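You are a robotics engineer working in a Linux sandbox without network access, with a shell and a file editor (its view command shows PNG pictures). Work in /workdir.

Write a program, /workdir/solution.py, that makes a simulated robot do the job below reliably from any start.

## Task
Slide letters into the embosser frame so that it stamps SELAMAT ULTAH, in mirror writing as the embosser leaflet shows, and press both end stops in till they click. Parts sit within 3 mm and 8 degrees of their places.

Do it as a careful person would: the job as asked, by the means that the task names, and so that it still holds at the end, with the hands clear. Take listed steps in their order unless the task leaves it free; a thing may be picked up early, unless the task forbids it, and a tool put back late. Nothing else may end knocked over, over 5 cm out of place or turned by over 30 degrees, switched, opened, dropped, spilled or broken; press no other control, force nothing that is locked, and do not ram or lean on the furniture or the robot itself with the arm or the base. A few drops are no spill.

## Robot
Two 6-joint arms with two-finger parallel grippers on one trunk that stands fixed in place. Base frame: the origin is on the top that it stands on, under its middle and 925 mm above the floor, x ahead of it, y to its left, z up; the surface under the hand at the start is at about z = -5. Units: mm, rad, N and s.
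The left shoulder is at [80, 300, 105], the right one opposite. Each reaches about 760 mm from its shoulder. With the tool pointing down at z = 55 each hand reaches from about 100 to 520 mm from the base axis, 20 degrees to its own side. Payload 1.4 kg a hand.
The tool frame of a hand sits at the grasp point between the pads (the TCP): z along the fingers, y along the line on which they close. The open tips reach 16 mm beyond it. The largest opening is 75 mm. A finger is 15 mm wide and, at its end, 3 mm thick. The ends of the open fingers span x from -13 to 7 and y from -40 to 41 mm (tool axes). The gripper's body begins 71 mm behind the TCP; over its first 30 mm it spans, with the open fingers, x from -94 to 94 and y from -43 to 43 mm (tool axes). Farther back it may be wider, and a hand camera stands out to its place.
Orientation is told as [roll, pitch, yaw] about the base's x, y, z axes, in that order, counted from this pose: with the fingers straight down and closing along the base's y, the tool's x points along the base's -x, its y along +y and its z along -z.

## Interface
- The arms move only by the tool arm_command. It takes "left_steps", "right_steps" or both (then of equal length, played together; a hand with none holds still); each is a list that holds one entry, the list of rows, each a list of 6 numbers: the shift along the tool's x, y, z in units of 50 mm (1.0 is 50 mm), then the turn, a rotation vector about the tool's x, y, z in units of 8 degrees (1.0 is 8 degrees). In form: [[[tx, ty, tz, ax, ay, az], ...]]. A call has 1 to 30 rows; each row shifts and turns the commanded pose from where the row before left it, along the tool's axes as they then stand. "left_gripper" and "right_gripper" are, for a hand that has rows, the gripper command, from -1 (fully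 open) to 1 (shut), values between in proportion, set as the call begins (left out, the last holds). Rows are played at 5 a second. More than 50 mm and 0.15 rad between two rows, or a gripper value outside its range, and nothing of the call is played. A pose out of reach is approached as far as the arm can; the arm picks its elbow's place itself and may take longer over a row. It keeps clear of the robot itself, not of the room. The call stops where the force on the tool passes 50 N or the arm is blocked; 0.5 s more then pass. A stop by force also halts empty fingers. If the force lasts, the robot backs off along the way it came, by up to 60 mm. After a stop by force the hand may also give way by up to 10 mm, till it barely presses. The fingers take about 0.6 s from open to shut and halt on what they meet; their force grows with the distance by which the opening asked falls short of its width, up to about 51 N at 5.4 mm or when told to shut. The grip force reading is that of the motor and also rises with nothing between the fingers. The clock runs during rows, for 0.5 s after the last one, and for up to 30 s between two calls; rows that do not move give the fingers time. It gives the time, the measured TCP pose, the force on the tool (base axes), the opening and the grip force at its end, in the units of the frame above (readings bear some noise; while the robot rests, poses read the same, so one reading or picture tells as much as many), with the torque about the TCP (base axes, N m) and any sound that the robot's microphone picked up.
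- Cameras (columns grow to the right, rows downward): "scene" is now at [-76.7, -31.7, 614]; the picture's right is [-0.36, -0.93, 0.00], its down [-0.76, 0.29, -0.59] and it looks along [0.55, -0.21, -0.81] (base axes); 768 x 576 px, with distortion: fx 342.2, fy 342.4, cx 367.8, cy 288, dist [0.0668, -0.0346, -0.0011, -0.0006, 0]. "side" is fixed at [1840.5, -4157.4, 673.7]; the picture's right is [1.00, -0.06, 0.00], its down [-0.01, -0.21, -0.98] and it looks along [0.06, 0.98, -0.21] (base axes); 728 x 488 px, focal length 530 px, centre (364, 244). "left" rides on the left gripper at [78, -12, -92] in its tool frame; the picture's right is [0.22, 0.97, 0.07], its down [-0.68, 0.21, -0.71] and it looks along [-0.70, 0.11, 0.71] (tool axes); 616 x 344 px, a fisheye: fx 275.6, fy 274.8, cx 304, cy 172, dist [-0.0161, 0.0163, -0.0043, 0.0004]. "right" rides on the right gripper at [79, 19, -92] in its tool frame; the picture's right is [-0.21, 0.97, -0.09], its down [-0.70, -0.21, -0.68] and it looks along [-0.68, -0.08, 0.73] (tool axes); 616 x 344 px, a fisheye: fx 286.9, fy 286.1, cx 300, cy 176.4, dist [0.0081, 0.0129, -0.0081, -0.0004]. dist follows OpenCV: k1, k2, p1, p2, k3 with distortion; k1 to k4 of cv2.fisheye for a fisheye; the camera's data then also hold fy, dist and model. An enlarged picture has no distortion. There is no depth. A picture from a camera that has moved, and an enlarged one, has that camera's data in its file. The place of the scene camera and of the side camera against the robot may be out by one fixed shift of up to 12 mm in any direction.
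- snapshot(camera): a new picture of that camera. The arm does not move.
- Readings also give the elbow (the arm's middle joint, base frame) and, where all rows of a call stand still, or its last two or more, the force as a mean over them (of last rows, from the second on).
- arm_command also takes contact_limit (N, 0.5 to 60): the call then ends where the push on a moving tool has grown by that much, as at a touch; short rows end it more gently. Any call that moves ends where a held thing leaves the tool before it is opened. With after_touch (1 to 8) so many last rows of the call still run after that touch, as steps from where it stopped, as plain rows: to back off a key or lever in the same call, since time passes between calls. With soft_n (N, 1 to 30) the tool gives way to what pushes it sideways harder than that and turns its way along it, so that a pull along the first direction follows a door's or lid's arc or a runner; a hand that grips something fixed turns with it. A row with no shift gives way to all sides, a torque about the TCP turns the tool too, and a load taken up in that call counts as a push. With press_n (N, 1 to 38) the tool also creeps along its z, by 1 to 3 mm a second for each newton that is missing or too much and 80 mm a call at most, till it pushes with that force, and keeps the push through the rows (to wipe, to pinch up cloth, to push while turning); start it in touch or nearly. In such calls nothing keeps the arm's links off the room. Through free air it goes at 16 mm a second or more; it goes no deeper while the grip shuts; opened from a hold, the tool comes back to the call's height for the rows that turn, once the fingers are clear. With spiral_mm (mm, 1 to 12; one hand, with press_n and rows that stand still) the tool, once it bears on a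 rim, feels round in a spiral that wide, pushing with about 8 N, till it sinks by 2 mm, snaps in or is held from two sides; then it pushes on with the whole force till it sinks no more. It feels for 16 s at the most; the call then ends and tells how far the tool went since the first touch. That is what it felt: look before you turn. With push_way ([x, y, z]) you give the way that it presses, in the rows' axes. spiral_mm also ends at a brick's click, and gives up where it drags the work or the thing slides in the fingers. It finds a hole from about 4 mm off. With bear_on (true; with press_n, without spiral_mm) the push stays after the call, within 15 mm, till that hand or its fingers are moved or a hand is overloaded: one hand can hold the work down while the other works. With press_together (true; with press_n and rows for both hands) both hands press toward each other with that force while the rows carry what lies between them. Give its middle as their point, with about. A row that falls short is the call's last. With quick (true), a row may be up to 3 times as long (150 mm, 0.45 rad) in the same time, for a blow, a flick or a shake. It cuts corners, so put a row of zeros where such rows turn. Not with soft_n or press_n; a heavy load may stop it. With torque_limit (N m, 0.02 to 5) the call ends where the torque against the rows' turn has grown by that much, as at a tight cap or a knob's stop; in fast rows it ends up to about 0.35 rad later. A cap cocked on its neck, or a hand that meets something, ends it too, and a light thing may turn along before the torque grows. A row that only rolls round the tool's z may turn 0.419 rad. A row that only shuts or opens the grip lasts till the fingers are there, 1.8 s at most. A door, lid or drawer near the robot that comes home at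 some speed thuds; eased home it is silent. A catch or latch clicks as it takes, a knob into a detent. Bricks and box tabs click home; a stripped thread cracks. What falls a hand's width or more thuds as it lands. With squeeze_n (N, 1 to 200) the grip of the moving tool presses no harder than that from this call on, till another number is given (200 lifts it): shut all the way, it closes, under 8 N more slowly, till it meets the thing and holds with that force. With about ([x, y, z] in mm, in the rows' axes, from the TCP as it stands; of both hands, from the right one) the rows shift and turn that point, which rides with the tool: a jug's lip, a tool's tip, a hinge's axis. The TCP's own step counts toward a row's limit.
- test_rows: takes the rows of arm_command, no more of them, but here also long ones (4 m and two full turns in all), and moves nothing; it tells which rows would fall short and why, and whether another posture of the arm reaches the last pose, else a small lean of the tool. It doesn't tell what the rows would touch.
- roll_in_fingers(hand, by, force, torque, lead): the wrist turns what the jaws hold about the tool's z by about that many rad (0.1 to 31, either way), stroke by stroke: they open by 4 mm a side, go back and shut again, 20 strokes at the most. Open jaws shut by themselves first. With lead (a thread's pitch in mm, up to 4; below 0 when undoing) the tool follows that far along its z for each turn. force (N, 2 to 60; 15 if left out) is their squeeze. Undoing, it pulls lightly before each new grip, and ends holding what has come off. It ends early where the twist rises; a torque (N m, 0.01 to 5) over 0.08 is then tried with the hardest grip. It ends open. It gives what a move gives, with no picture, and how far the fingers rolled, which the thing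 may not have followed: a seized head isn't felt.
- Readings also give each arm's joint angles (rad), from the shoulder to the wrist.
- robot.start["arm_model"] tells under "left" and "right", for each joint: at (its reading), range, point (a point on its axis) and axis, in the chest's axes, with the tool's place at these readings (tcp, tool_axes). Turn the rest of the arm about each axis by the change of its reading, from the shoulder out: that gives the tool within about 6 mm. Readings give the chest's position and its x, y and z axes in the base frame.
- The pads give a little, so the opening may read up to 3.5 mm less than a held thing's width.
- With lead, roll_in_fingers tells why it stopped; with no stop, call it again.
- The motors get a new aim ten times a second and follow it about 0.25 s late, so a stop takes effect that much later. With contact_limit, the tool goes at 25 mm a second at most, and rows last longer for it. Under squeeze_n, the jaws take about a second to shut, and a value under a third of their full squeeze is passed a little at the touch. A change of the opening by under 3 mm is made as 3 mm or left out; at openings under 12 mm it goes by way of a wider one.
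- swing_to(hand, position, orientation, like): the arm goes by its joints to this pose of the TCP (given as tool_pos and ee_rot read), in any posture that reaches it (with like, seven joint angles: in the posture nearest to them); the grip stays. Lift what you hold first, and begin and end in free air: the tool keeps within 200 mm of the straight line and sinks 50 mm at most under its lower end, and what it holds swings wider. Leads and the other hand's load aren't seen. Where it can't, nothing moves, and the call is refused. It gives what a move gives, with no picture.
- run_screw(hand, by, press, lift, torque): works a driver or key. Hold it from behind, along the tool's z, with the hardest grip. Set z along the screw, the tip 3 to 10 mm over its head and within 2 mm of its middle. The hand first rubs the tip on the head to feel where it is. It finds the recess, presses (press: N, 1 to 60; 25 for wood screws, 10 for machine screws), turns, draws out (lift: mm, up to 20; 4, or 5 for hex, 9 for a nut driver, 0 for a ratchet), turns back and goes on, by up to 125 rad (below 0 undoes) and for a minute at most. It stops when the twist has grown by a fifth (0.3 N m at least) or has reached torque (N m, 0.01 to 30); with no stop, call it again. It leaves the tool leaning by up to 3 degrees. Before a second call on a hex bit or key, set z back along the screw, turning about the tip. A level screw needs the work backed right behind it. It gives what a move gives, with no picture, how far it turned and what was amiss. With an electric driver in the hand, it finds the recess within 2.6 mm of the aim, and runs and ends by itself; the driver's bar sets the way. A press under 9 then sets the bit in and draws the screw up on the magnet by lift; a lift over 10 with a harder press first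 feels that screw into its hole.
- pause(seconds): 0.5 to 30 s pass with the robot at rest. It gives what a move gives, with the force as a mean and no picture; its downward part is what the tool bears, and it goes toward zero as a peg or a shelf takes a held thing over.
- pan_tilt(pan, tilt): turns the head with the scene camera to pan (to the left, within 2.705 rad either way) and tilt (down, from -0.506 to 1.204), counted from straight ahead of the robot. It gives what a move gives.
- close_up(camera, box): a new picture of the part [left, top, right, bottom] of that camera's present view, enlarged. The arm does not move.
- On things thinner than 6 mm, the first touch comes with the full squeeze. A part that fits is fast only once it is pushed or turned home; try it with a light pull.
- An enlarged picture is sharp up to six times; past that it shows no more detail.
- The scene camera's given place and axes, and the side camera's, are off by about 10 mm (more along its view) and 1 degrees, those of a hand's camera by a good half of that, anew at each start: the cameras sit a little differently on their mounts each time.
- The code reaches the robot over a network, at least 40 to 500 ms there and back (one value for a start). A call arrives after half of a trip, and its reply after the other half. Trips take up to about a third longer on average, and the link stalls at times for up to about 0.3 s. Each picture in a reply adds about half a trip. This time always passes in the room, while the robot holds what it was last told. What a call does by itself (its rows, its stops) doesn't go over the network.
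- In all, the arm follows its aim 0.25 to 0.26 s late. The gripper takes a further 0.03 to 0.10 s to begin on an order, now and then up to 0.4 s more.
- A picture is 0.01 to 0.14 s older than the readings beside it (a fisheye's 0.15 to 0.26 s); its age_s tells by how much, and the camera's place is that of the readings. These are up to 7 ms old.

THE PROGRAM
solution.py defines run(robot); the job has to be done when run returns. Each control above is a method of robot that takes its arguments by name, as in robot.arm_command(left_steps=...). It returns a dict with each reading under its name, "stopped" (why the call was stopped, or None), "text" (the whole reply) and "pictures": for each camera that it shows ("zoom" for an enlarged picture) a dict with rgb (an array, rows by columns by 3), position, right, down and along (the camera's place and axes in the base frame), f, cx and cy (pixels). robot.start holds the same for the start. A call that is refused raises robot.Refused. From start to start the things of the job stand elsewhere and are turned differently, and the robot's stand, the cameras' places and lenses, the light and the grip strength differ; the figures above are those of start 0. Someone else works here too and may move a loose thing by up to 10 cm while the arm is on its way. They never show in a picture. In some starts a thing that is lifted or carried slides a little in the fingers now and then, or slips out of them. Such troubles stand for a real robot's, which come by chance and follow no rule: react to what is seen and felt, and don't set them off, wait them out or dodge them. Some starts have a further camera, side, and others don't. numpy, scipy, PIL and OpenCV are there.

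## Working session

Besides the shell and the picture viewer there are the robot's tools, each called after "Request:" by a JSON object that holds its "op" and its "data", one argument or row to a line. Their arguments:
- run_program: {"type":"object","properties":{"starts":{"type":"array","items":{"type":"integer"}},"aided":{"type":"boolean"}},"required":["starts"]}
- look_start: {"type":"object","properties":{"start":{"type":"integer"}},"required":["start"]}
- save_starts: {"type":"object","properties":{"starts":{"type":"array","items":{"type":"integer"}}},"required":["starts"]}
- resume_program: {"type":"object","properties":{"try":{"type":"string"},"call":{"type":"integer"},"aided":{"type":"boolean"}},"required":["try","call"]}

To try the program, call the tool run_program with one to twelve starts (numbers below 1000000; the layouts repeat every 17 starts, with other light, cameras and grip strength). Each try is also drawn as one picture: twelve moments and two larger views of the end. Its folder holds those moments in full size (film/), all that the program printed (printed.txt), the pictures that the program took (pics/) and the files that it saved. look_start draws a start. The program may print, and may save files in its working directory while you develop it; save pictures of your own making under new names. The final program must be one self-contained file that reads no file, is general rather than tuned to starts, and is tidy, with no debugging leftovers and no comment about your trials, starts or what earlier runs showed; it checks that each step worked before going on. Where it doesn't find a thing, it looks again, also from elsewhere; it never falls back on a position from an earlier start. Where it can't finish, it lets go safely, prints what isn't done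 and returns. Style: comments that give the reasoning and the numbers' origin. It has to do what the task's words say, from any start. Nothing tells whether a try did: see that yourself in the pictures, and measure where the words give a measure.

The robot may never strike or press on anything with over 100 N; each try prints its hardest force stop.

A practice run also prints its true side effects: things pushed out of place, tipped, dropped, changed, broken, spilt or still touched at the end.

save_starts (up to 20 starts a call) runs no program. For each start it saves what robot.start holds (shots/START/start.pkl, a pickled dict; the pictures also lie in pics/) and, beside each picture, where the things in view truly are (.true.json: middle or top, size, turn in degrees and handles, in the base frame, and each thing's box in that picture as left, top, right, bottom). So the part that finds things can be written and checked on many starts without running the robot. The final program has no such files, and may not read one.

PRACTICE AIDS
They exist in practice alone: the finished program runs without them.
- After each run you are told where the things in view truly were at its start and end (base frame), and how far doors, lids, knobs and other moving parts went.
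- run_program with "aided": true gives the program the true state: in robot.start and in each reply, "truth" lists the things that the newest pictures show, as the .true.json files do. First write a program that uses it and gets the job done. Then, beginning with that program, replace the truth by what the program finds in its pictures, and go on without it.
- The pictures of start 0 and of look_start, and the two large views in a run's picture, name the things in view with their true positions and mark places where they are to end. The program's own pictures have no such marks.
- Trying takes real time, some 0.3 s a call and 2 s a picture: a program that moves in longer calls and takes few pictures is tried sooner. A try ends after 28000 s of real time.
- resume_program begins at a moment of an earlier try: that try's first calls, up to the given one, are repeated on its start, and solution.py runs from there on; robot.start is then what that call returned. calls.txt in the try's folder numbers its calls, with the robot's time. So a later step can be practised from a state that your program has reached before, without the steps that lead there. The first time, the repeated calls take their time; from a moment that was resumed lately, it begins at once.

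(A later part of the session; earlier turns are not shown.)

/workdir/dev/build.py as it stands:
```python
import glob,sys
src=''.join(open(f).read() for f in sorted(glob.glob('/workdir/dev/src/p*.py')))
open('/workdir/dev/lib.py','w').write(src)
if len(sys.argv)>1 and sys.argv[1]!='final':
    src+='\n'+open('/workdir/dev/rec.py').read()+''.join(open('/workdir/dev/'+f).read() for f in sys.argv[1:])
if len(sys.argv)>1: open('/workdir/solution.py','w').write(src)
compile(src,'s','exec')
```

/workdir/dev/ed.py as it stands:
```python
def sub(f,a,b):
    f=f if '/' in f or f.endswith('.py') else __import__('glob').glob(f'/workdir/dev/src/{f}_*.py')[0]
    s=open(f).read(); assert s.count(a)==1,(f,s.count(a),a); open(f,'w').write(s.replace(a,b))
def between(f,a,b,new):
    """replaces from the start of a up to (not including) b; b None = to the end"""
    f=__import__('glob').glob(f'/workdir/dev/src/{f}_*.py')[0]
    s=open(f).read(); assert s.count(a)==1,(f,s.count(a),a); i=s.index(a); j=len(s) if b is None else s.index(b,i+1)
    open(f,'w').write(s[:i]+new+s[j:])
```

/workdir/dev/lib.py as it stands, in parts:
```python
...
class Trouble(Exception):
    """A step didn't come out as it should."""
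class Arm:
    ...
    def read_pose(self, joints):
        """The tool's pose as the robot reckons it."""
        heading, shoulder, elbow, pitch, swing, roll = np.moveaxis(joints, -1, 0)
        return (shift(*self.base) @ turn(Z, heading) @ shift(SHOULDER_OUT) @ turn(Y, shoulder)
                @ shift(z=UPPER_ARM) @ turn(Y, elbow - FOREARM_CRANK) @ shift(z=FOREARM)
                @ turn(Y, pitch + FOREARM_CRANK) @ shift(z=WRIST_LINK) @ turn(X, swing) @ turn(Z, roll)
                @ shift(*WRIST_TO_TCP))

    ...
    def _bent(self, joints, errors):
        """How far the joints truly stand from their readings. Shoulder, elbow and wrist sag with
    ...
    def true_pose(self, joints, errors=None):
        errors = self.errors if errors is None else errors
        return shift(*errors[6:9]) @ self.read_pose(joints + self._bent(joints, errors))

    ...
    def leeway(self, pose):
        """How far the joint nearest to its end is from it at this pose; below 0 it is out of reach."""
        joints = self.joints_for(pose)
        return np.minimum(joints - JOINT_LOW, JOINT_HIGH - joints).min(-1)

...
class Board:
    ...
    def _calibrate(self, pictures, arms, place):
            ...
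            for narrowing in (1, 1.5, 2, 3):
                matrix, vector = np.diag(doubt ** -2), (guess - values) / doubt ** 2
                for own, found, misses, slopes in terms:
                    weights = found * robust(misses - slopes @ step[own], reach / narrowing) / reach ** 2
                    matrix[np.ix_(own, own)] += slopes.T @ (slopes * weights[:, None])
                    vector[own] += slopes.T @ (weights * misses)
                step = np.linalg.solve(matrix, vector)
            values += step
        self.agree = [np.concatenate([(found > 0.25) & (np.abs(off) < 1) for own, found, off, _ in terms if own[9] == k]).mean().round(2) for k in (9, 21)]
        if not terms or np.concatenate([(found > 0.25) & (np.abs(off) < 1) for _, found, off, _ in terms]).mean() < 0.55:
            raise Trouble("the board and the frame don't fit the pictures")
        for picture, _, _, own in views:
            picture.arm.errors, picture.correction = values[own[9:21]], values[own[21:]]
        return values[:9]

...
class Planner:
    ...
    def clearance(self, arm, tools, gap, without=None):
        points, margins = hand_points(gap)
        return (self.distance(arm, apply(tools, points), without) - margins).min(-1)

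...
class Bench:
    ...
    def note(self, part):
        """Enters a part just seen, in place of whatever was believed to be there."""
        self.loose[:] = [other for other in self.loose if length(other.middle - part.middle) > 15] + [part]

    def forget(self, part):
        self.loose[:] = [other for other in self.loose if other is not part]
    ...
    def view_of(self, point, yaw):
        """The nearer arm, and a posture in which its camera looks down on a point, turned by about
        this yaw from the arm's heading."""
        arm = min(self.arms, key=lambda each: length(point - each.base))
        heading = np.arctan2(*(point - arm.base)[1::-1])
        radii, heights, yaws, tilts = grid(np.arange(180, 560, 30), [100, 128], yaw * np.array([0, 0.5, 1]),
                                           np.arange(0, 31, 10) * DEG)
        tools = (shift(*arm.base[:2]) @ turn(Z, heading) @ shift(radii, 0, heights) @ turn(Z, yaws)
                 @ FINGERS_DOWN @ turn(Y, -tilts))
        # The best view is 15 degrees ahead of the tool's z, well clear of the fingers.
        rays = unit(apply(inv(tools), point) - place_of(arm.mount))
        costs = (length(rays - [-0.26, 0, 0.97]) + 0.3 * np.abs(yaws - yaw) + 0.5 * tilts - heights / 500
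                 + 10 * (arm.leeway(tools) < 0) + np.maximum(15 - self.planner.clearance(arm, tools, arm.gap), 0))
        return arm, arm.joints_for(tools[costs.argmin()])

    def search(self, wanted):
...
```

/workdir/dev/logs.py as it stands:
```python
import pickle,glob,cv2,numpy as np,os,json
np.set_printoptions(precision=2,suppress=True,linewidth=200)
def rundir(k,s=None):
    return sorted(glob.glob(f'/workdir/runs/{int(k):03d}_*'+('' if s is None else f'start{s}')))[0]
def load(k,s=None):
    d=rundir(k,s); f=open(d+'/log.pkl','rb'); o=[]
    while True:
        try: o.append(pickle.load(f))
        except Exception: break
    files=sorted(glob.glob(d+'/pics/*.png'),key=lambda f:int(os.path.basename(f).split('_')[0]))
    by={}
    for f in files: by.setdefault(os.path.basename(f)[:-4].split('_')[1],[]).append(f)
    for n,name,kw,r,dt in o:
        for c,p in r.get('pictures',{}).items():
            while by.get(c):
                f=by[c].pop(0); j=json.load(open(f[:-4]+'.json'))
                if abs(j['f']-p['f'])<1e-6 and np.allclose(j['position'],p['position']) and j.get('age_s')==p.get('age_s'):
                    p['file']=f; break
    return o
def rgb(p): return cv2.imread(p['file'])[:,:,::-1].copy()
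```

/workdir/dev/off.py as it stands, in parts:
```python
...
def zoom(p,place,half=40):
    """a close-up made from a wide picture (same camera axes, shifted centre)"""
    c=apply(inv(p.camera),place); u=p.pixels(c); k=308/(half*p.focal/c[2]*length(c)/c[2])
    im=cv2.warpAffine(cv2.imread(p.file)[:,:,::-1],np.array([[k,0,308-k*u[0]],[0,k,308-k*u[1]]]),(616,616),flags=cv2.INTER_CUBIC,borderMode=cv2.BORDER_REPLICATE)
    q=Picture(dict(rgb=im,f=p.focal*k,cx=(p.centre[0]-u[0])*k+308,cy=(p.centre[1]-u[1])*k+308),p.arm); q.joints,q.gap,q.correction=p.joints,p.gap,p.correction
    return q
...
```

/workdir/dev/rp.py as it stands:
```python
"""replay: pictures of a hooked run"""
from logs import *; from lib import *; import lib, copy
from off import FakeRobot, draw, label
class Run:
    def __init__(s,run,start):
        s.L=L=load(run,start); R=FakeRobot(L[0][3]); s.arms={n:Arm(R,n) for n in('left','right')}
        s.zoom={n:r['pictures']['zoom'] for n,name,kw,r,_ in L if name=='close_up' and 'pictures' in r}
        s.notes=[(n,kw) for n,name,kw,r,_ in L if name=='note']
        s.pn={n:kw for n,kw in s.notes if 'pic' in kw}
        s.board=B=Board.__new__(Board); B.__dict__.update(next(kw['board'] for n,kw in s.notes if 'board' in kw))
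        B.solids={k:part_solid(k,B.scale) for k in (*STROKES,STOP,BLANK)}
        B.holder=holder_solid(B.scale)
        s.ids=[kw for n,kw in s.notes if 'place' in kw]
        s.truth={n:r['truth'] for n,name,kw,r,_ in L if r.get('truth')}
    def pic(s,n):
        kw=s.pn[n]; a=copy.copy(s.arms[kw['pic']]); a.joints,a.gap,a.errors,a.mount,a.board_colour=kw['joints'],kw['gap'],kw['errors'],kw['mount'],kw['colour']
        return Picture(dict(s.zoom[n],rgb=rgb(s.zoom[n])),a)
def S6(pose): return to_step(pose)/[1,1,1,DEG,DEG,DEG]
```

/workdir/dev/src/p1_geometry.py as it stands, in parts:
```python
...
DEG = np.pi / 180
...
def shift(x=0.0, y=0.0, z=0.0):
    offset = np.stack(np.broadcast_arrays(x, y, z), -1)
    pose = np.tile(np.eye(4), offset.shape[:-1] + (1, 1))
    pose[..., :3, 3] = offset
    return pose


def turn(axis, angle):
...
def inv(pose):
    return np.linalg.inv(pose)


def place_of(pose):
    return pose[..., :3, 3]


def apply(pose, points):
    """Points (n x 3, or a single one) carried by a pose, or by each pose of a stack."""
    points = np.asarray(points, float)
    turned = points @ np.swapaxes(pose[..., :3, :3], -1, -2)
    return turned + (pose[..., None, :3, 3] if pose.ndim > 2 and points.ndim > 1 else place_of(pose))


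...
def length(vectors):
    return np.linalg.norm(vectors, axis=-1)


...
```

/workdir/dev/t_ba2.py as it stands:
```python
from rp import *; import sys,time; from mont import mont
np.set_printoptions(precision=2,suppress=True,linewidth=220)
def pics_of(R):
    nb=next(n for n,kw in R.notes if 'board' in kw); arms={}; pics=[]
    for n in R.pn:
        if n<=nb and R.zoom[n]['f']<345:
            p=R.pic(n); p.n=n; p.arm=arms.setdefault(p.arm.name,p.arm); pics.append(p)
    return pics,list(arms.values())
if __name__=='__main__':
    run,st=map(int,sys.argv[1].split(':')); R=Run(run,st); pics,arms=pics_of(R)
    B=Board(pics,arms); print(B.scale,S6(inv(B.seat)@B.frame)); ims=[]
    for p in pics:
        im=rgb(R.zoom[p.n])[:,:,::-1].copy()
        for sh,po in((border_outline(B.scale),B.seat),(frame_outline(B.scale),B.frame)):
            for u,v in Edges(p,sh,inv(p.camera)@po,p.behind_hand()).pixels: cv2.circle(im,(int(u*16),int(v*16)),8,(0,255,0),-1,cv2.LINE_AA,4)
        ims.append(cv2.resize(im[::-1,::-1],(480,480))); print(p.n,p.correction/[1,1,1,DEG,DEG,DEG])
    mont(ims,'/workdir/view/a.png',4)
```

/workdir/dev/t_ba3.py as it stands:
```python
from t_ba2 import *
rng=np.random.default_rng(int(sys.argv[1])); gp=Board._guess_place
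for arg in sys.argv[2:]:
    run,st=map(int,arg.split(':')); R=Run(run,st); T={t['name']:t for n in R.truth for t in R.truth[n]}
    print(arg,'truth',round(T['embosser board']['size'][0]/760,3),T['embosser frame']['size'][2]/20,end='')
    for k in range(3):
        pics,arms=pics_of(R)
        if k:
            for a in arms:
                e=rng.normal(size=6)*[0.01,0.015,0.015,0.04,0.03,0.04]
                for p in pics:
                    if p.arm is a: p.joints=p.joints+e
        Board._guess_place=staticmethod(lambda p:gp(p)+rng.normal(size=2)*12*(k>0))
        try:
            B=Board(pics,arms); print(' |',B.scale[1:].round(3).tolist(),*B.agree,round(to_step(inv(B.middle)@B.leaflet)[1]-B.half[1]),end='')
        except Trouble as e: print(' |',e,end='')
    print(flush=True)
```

```bash
cd /workdir/dev && python3 - <<'E'
from rp import *
np.set_printoptions(precision=3)
R=Run(15,0)
for n,name,kw,r,dt in R.L:
    if 52<=n<=72 and name=='arm_command':
        a='left' if 'left_steps' in kw else 'right'
        print(n,a,len(kw[a+'_steps'][0]),r['time'],r[a+'_tool_pos'],r[a+'_joint angles'],r[a+'_ft_force'],r['stopped'])
    if 52<=n<=72 and name=='close_up':
        z=r['pictures']['zoom']; print(n,'   zoom',kw['camera'],r.get('time'),np.round(z['position'],1))
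E
grep identify /workdir/runs/015_start0/dev.txt | sed -n 1,40p; python3 show.py 15 0 3 500 60 61 62
```

```text
52    zoom right None [ 183.  -223.2  215. ]
53    zoom right None [ 183.  -223.2  215. ]
54    zoom right None [ 183.  -223.2  215. ]
55 right 11 82.7 [237.4, 38.7, 130.4] [1.094, 0.536, 0.0, 1.108, 1.403, 1.587, 0.007] [-1.4, -4.6, -2.1] None
56    zoom right None [177.2 -29.1 213.8]
57    zoom right None [177.2 -29.1 213.8]
58    zoom right None [177.2 -29.1 213.8]
59 right 8 86.9 [420.2, 3.4, 132.4] [0.71, 0.812, 0.0, 0.641, 1.414, 1.6, -0.009] [1.2, 2.0, 1.3] None
60    zoom right None [328.4 -45.8 197.9]
61    zoom right None [328.4 -45.8 197.9]
62    zoom right None [328.4 -45.8 197.9]
63    zoom right None [328.4 -45.8 197.9]
64    zoom right None [328.4 -45.8 197.9]
65    zoom right None [328.4 -45.8 197.9]
66    zoom right None [328.4 -45.8 197.9]
67 right 16 95.3 [213.0, -299.2, 128.4] [0.002, -0.288, 0.0, 2.056, 1.374, 1.567, 0.002] [1.7, -0.1, 1.6] None
68 left 12 98.5 [457.6, 192.6, 102.9] [0.258, 0.684, 0.0, 0.983, 1.395, 1.55, -0.024] [-3.9, 1.5, -2.3] None
69    zoom left None [373.3 206.9 188.4]
70    zoom left None [373.3 206.9 188.4]
71    zoom left None [373.3 206.9 188.4]
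72 left 9 102.8 [257.3, 179.0, 130.0] [0.541, -0.049, 0.0, 1.845, 1.279, 1.548, -0.035] [1.6, -0.6, 0.6] None
[37] identify [ 395.2 -388.5   15.4] A [ 393.2 -388.    17.9] -44 1.0
[38] identify [ 311.2 -344.5   15.4] F [ 310.6 -345.9   17.1] -89 1.0
[41] identify [ 468.2 -303.5   15.4] L [ 478.6 -300.3   17.2] 21 1.0
[44] identify [419.6 -84.4  15.4] H [420.  -84.4  16.1] 112 1.0
[45] identify [465.6 -98.4  15.4] L [466.2 -96.8  16.7] -146 1.0
[46] identify [ 421.6 -136.4   15.4] T [ 421.2 -135.8   16.1] 156 1.0
[47] identify [455.6 -38.4  15.4] M [453.5 -40.3  16.4] -30 1.0
[50] identify [366.6  13.   15.4] stop [363.8  11.5  12.2] 101 1.0
[51] identify [ 186.6 -121.    15.4] A [ 186.  -121.1   14.6] 64 1.0
[52] identify [ 206.6 -275.    15.4] T [ 205.2 -275.2   15. ] 178 1.0
[53] identify [306.6  23.   15.4] A [302.8  13.7  14.8] -114 1.0
[54] identify [ 160.6 -219.    15.4] -
[57] identify [301.7 107.5  15.4] K [301.9 108.1  14.3] -89 1.0
[58] identify [345.7 117.5  15.4] S [346.3 117.5  14. ] 98 1.0
[61] identify [459.9  80.   15.4] stop [458.6  77.4  17.2] 125 1.0
[62] identify [367.9 128.   15.4] S [359.1 118.7  18.5] 97 1.0
[63] identify [351.9 -24.   15.4] -
[64] identify [389.9  14.   15.4] stop [376.2  11.5  14.6] 100 1.0
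[65] identify [321.9 118.   15.4] K [314.8 109.   19. ] -89 1.0
[66] identify [323.9  18.   15.4] A [316.5  15.7  16.9] -114 1.0
[70] identify [339.8 111.2  15.4] S [345.  114.3  14.9] 99 1.0
[71] identify [435.8  69.2  15.4] stop [445.7  70.7  10.5] 126 1.0
[74] identify [252.1 199.6  15.4] U [252.4 199.6  15. ] -159 1.0
[77] identify [359.1 118.7  18.5] -
[79] identify [392.1  77.4  15.4] S [390.6  77.7  15.4] 58 1.0
[80] identify [348.1   9.4  15.4] -
[81] identify [292.1 105.4  15.4] K [299.3 105.6  15.2] -89 1.0
[83] identify [390.6  77.7  15.4] S [391.5  78.7  15.4] 57 1.0
```

View /workdir/view/a.png

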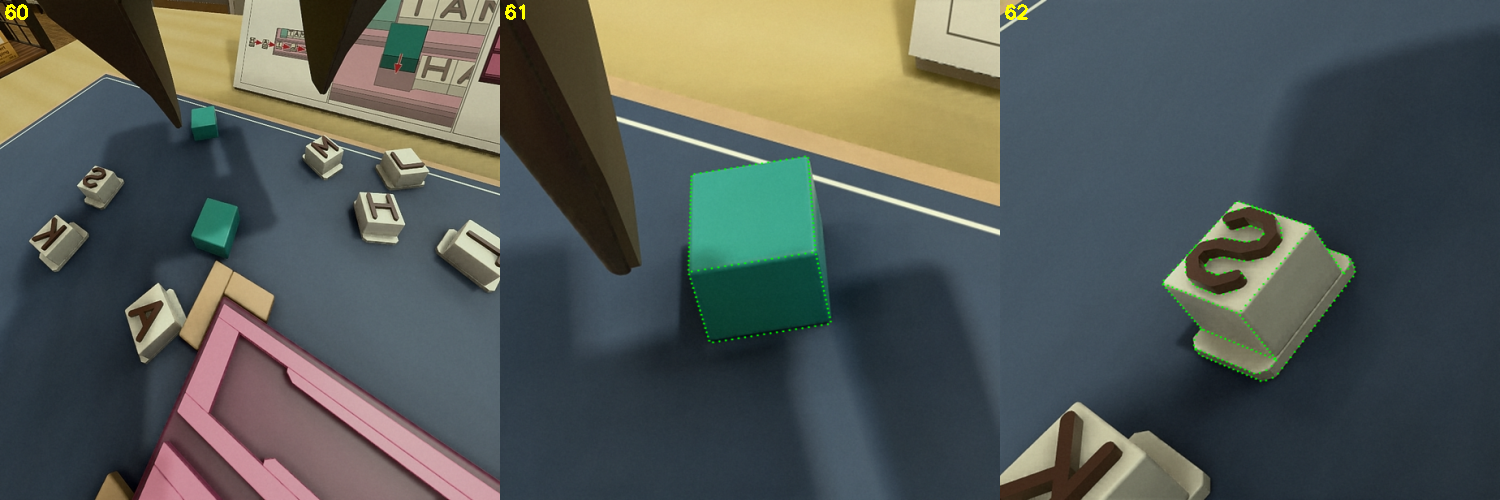

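```bash
cd /workdir/dev && cat > t_err.py <<'E'
from rp import *; import sys
np.set_printoptions(precision=2,suppress=True,linewidth=200)
rows=[]
for arg in sys.argv[1:]:
    run,st=map(int,arg.split(':')); R=Run(run,st); B=R.board
    fr=next(o for n in R.truth for o in R.truth[n] if o['name']=='embosser frame')
    W=B.frame@inv(shift(*fr['centre'][:2],fr['foot_top_z'][0])@turn(Z,fr['yaw']*DEG))
    rd={}; 
    for n,name,kw,r,_ in R.L:
        if name=='arm_command' and 'time' in r: last=r
        if name=='close_up' and n>5: rd[n]=last
    for kw in R.ids:
        if kw['kind'] is None: continue
        n=kw['fit']; T=[o for o in R.truth.get(n,[]) if 'tile' in o['name'] or 'stop' in o['name']]
        if not T: continue
        mid=apply(kw['pose'],[0,0,(9.2 if kw['kind']=='stop' else 11)*B.scale[2]])
        d=min((mid-apply(W,o['centre']) for o in T),key=length)
        pn=R.pn[n]; rows.append((length(d),arg,n,pn['pic'],d,pn['joints'],np.array(rd[n][pn['pic']+'_joint angles'])))
print(len(rows),np.percentile([r[0] for r in rows],[50,80,90,95,99]))
for r in rows:
    if r[0]>6.5: print(*r[1:6],r[6][[1,3,4]])
E
python3 t_err.py 15:0 15:2 15:3 15:8 15:9 15:11 15:12 15:14 15:15 14:1 14:4 14:5 14:6 14:7 14:10
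```

```text
405 [ 2.43  4.04  5.42  7.15 79.82]
15:0 61 right [14.32  4.18  2.12] [ 0.71  0.81  0.64  1.41  0.03 -0.01] [0.81 0.64 1.41]
15:0 62 right [13.8   3.41  2.89] [ 0.71  0.81  0.64  1.41  0.03 -0.01] [0.81 0.64 1.41]
15:0 64 right [13.96  4.22 -0.5 ] [ 0.71  0.81  0.64  1.41  0.03 -0.01] [0.81 0.64 1.41]
15:0 65 right [13.54  3.68  3.44] [ 0.71  0.81  0.64  1.41  0.03 -0.01] [0.81 0.64 1.41]
15:0 66 right [13.24  3.39  1.28] [ 0.71  0.81  0.64  1.41  0.03 -0.01] [0.81 0.64 1.41]
15:2 61 left [-95.07 -31.43  -1.04] [-0.77  0.47  1.21  1.39 -0.02 -0.05] [0.47 1.21 1.4 ]
15:8 58 left [ 36.81 -56.88   2.11] [-0.92  0.39  1.33  1.43  0.07  0.01] [0.39 1.33 1.43]
15:9 61 right [-79.09  68.98  -0.09] [ 0.22  0.15  1.66  1.37 -0.01 -0.01] [0.15 1.67 1.37]
15:11 52 right [ 1.8   3.37 -6.02] [ 0.36  0.52  1.14  1.37 -0.03 -0.01] [0.52 1.14 1.37]
15:11 65 left [ 64.87 -17.73   1.35] [-0.94  0.49  1.29  1.35 -0.04  0.04] [0.5  1.29 1.35]
15:12 50 right [-55.28  18.13  -0.96] [ 0.48 -0.15  1.95  1.31 -0.06  0.01] [-0.15  1.95  1.31]
15:14 37 right [ 2.8   4.99 -4.3 ] [ 0.04  0.16  1.64  1.34 -0.01  0.02] [0.16 1.64 1.33]
15:14 61 left [ -16.37 -114.15   -0.77] [-0.62  0.39  1.33  1.4   0.01  0.04] [0.4  1.33 1.4 ]
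15:15 62 right [-37.46 -47.27   1.99] [ 0.46  0.03  1.78  1.31 -0.    0.02] [0.03 1.78 1.31]
14:1 313 left [ 1.67 -1.27  6.27] [-1.35  0.57  1.34  1.2  -0.2  -1.54] [0.57 1.34 1.2 ]
14:1 338 left [-21.27  43.77  -2.04] [-0.45  0.59  1.33  1.13  0.06  0.51] [0.59 1.33 1.13]
14:4 58 left [ 1.91 57.14 -0.55] [-0.39  0.07  1.74  1.32 -0.   -0.01] [0.07 1.74 1.32]
14:5 53 right [ 5.31  1.77 -3.95] [ 0.22  0.47  1.22  1.26 -0.02  0.01] [0.47 1.22 1.25]
14:5 60 right [-27.24 -48.58   0.73] [ 0.47  0.15  1.66  1.31 -0.01  0.02] [0.15 1.66 1.31]
14:5 75 right [60.2  12.48 -8.93] [ 0.61  0.68  0.89  1.19 -0.02  0.01] [0.68 0.88 1.19]
14:7 64 right [-76.9   23.17   1.24] [ 0.5   0.14  1.65  1.28 -0.01  0.06] [0.14 1.65 1.28]
14:7 246 right [16.16  5.71 -3.68] [ 0.29  0.79  0.66  1.43 -0.    0.05] [0.79 0.66 1.43]
14:7 247 right [15.93  3.27 -2.67] [ 0.29  0.79  0.66  1.43 -0.    0.05] [0.79 0.66 1.43]
14:7 562 right [ 6.7   2.43 -0.34] [0.26 0.82 0.94 1.2  0.18 1.1 ] [0.82 0.94 1.2 ]
14:10 54 right [  -6.34 -109.26   -0.58] [ 0.37  0.26  1.52  1.38 -0.02 -0.08] [0.26 1.52 1.38]
```

```bash
cd /workdir/dev && python3 - <<'E'
from rp import *
np.set_printoptions(precision=3)
for run,st,ns in((15,0,(56,60)),(14,7,(246,562))):
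    R=Run(run,st); ds=[]
    for n,kw in R.pn.items():
        a=R.arms[kw['pic']]; d=place_of(a.read_pose(kw['joints'])@a.mount)-R.zoom[n]['position']; ds.append(length(d))
        if n in ns: print(n,d,kw['errors'],a._bent(kw['joints'],kw['errors'])); a.errors=kw['errors']; print(S6(inv(a.read_pose(kw['joints']))@a.true_pose(kw['joints'])))
    print(np.percentile(ds,[50,99,100]))
    for n,name,kw,r,_ in R.L:
        if name=='arm_command' and n in(59,245,244): print(n,r['text'])
E
```

```text
56 [ 0.946 -0.354  0.135] [-0.007 -0.007  0.028  0.072 -0.023  0.002  4.76   0.691  0.148  0.006  0.005  0.029] [-0.007 -0.006  0.028  0.073 -0.023  0.002]
[20.653 -2.584 -0.552 -1.233  5.42   0.422]
60 [-0.588  0.596  0.596] [-0.007 -0.007  0.028  0.072 -0.023  0.002  4.76   0.691  0.148  0.006  0.005  0.029] [-0.007 -0.006  0.028  0.073 -0.023  0.002]
[19.138 -1.526 -0.024 -1.255  5.468  0.366]
[1.026 1.708 1.708]
59 time: 86.9
left_tool_pos: [214.6, 299.9, 129.1]
left_ee_rot: [0.003, -0.005, 0.002]
left_ft_force: [0.9, -0.6, 1.2]
left_mean force: [1.52, -0.53, 1.23]
left_ft_torque: [0.04, -0.02, -0.01]
left_finger_gap: 74.9
left_grasp_force: 0.1
left_joint angles: [0.003, -0.286, 0.0, 2.053, 1.372, 1.574, 0.005]
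left_elbow: [6.0, 300.0, 358.1]
right_tool_pos: [420.2, 3.4, 132.4]
right_ee_rot: [-0.031, -0.276, 0.721]
right_ft_force: [1.2, 2.0, 1.3]
right_mean force: [-0.5, -0.72, -0.22]
right_ft_torque: [0.02, 0.03, 0.02]
right_finger_gap: 74.9
right_grasp_force: 0.1
right_joint angles: [0.71, 0.812, 0.0, 0.641, 1.414, 1.6, -0.009]
right_elbow: [220.1, -162.0, 286.9]
right joints allow a turn about the tool's z of: [2.094, -2.094]
chest position: [0.1, 0.2, 104.8]
chest axes: [[1.0, 0.0, 0.0], [0.0, 1.0, 0.0], [0.0, 0.0, 1.0]]
head pan, tilt: [-0.363, 0.942]
246 [ 0.592 -1.022  0.637] [ 0.005 -0.005  0.021  0.061  0.004 -0.049  5.16   0.774  1.028  0.033  0.019  0.022] [ 0.005  0.002  0.021  0.062  0.004 -0.049]
[14.171 -2.01   2.055  0.3    4.854 -3.11 ]
562 [ 0.152 -1.173  0.277] [ 0.005 -0.005  0.021  0.061  0.004 -0.049  5.16   0.774  1.028  0.033  0.019  0.022] [ 0.005  0.002  0.021  0.061  0.004 -0.049]
[  8.71  -15.641   3.394   4.27    2.065  -3.987]
[1.092 1.661 1.723]
244 time: 286.4
left_tool_pos: [214.5, 299.8, 128.4]
left_ee_rot: [0.005, -0.004, 0.0]
left_ft_force: [0.8, 0.6, 0.8]
left_mean force: [1.34, -0.56, 0.97]
left_ft_torque: [-0.03, 0.0, -0.02]
left_finger_gap: 75.0
left_grasp_force: 0.1
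left_joint angles: [0.005, -0.286, 0.0, 2.056, 1.368, 1.576, 0.005]
left_elbow: [6.0, 300.0, 358.0]
right_tool_pos: [503.6, -164.8, 133.7]
right_ee_rot: [0.012, -0.257, 0.239]
right_ft_force: [2.7, 1.4, 2.3]
right_mean force: [-1.43, -0.08, -0.72]
right_ft_torque: [-0.05, 0.05, -0.04]
right_finger_gap: 0.0
right_grasp_force: 39.8
right_joint angles: [0.291, 0.794, 0.0, 0.663, 1.426, 1.571, 0.051]
right_elbow: [259.9, -239.9, 290.0]
right joints allow a turn about the tool's z of: [2.094, -2.094]
chest position: [0.0, 0.1, 105.0]
chest axes: [[1.0, 0.0, 0.0], [0.0, 1.0, 0.0], [0.0, 0.0, 1.0]]
```

```bash
cd /workdir/dev && cat >> t_err.py <<'E'
print()
seen=set()
for r in sorted(rows,key=lambda r:r[5][1:4].sum()):
    j=r[5]; key=(r[1],tuple(j.round(2)))
    if r[0]<20 and (j[2]<0.9 or np.pi-j[1:4].sum()>0.22) and key not in seen:
        seen.add(key); print(r[1],r[2],r[3],'out',round(r[4][0]*np.cos(j[0])+r[4][1]*np.sin(j[0]),1),'z',r[4][2].round(1),'tilt',round((np.pi-j[1:4].sum())/DEG),j)
E
python3 t_err.py 15:0 15:2 15:3 15:8 15:9 15:11 15:12 15:14 15:15 14:1 14:4 14:5 14:6 14:7 14:10 13:0 | sed -n '/^$/,$p'
```

```text
14:5 691 left out 4.1 z 2.4 tilt 33 [-1.06  0.35  1.78  0.43  0.18  0.23]
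14:10 489 right out 3.2 z 0.8 tilt 28 [1.01 0.33 1.77 0.57 0.08 0.1 ]
14:10 478 right out 2.9 z -1.0 tilt 27 [ 0.21  0.82  1.07  0.79 -0.13 -0.31]
14:6 536 right out 1.7 z -1.1 tilt 26 [0.67 0.95 0.7  1.03 0.13 0.31]
13:0 265 left out 5.8 z 0.7 tilt 24 [-0.72  0.93  0.7   1.09 -0.04 -0.15]
14:6 209 right out 1.5 z -0.7 tilt 24 [0.52 0.8  0.96 0.96 0.05 0.15]
14:4 48 right out 3.8 z -1.3 tilt 23 [ 0.71  0.42  1.29  1.03 -0.   -0.01]
14:7 71 left out 0.4 z -0.3 tilt 23 [-0.61  0.58  1.06  1.11  0.03  0.08]
14:5 72 right out 4.7 z 0.9 tilt 22 [ 0.61  0.68  0.89  1.19 -0.02  0.01]
14:5 583 left out 2.0 z 0.4 tilt 21 [-0.76  0.14  1.96  0.68  0.01 -0.05]
15:3 65 right out 4.1 z -1.3 tilt 21 [0.65 0.57 1.08 1.13 0.03 0.01]
15:8 63 left out -0.3 z 0.3 tilt 20 [-0.59  0.57  1.07  1.15  0.06  0.01]
14:5 535 left out 2.4 z 1.5 tilt 20 [-0.6   0.92  0.8   1.07 -0.31 -0.71]
14:10 475 right out 3.4 z -3.7 tilt 20 [-0.14  0.71  0.84  1.24 -0.02 -0.08]
14:4 264 right out -0.0 z 0.4 tilt 20 [0.77 0.53 1.41 0.85 0.39 0.92]
15:14 50 right out 2.9 z 0.3 tilt 20 [ 0.46  0.57  1.07  1.16 -0.02  0.01]
14:5 570 left out 2.3 z -0.2 tilt 19 [-0.43  0.79  1.01  1.01 -0.09 -0.31]
14:10 536 left out 5.3 z 1.8 tilt 19 [-0.96  0.05  2.16  0.6  -0.5  -0.89]
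14:4 342 right out -1.3 z 0.3 tilt 18 [ 0.26  0.32  1.69  0.82 -0.24 -0.79]
14:10 236 left out -1.0 z -0.1 tilt 18 [-0.41  0.88  0.85  1.11 -0.03 -0.17]
14:10 420 right out 0.9 z 1.3 tilt 17 [ 0.97  0.45  1.54  0.85 -0.22 -0.65]
14:4 471 left out 3.3 z -0.9 tilt 17 [-0.82 -0.18  2.24  0.78 -0.03 -0.13]
14:5 228 left out 1.4 z 1.1 tilt 17 [-0.72  0.92  0.76  1.17 -0.14 -0.5 ]
14:6 583 left out 1.0 z -0.2 tilt 16 [-0.6   0.9   0.78  1.17 -0.32 -0.93]
15:14 84 left out 1.1 z 0.3 tilt 16 [-0.65  0.82  0.92  1.11  0.05  0.21]
14:7 349 right out 3.0 z -2.6 tilt 16 [ 0.13  0.74  1.08  1.04 -0.08 -0.35]
13:0 41 right out 4.8 z 1.8 tilt 16 [-0.39  0.46  1.2   1.2   0.02  0.  ]
15:0 41 right out 4.1 z 1.6 tilt 16 [-0.38  0.46  1.21  1.2   0.02  0.01]
14:6 591 left out 0.8 z 0.2 tilt 16 [-0.6   0.89  0.81  1.15 -0.32 -0.93]
15:0 61 right out 13.6 z 2.1 tilt 16 [ 0.71  0.81  0.64  1.41  0.03 -0.01]
13:0 62 right out 12.6 z 2.7 tilt 16 [ 0.72  0.81  0.65  1.41  0.03 -0.01]
14:7 314 left out 1.5 z 0.6 tilt 16 [-0.57  0.98  0.67  1.22 -0.14 -0.54]
14:6 635 left out -0.1 z -0.1 tilt 16 [-0.59  0.87  0.85  1.14 -0.32 -0.93]
14:5 294 right out 1.9 z -0.9 tilt 15 [0.52 0.87 0.82 1.18 0.09 0.45]
14:10 195 right out 0.7 z -0.6 tilt 15 [ 0.37  0.91  0.78  1.19 -0.26 -0.83]
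14:7 54 right out 4.4 z -2.9 tilt 15 [ 0.33  0.59  1.02  1.28 -0.01  0.05]
14:7 246 right out 17.1 z -3.7 tilt 15 [ 0.29  0.79  0.66  1.43 -0.    0.05]
14:7 503 left out 1.8 z 0.7 tilt 15 [-0.8   0.91  0.76  1.21 -0.26 -0.9 ]
15:2 49 right out 2.3 z -2.5 tilt 15 [ 0.39  0.5   1.2   1.19 -0.03 -0.02]
15:2 67 left out 1.6 z 1.2 tilt 15 [-0.52  0.69  0.84  1.35 -0.03 -0.02]
14:6 540 left out 0.9 z -0.4 tilt 15 [-0.57  0.96  0.66  1.27 -0.25 -0.92]
14:6 641 left out 0.7 z -0.4 tilt 14 [-0.57  0.93  0.71  1.24 -0.26 -0.91]
14:4 373 left out 1.4 z 2.4 tilt 14 [-0.88  0.97  0.67  1.26 -0.43 -1.11]
14:5 478 right out 0.4 z -0.8 tilt 14 [0.43 0.83 0.91 1.16 0.01 0.14]
14:10 163 left out -0.5 z 0.5 tilt 13 [-0.55  0.91  0.77  1.24 -0.11 -0.49]
14:10 408 right out 1.2 z 1.0 tilt 13 [0.58 0.87 0.88 1.18 0.27 0.82]
14:6 345 left out 1.1 z 1.0 tilt 11 [-0.78  0.87  0.83  1.25 -0.21 -0.95]
14:10 103 left out 0.4 z 1.0 tilt 8 [-0.62  0.85  0.89  1.26 -0.19 -0.89]
15:9 87 right out -0.4 z 1.3 tilt 1 [0.6  0.88 0.83 1.41 0.26 1.28]
```

```bash
cd /workdir/dev && PYTHONPATH=. python3 - <<'E'
from ed import *
between('p4','        self.agree = [','        for picture, _, _, own in views:\n            picture.arm.errors','''        for k, arm in enumerate(arms):
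            agree = [(found > 0.25) & (np.abs(misses) < 1) for own, found, misses, _ in terms if 9 + 12 * k in own]
            if not agree or np.concatenate(agree).mean() < 0.6:
                raise Trouble(f"the board and the frame don't fit the {arm.name} camera's pictures")
''')
sub('p7','''        self.loose[:] = [other for other in self.loose if length(other.middle - part.middle) > 15] + [part]
''','''        self.loose[:] = [other for other in self.loose
                         if length(other.middle - part.middle) > (25 if other.kind == part.kind else 15)] + [part]
''')
sub('p7','''        costs = (length(rays - [-0.26, 0, 0.97]) + 0.3 * np.abs(yaws - yaw) + 0.5 * tilts - heights / 500
                 + 10 * (arm.leeway(tools) < 0) + np.maximum(15 - self.planner.clearance(arm, tools, arm.gap), 0))
''','''        costs = (length(rays - [-0.26, 0, 0.97]) + 0.3 * np.abs(yaws - yaw) + 0.5 * tilts - heights / 500
                 + np.interp(arm.leeway(tools), [0, 0.06], [0.15, 0], left=10)
                 + np.maximum(15 - self.planner.clearance(arm, tools, arm.gap), 0))
''')
E
python3 build.py hooks.py && python3 t_ba3.py 0 15:16
```

```text
15:16 truth 0.959 0.8Traceback (most recent call last):
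  File "/workdir/dev/t_ba3.py", line 15, in <module>
    B=Board(pics,arms); print(' |',B.scale[1:].round(3).tolist(),*B.agree,round(to_step(inv(B.middle)@B.leaflet)[1]-B.half[1]),end='')
                                                                  ^^^^^^^
AttributeError: 'Board' object has no attribute 'agree'
```

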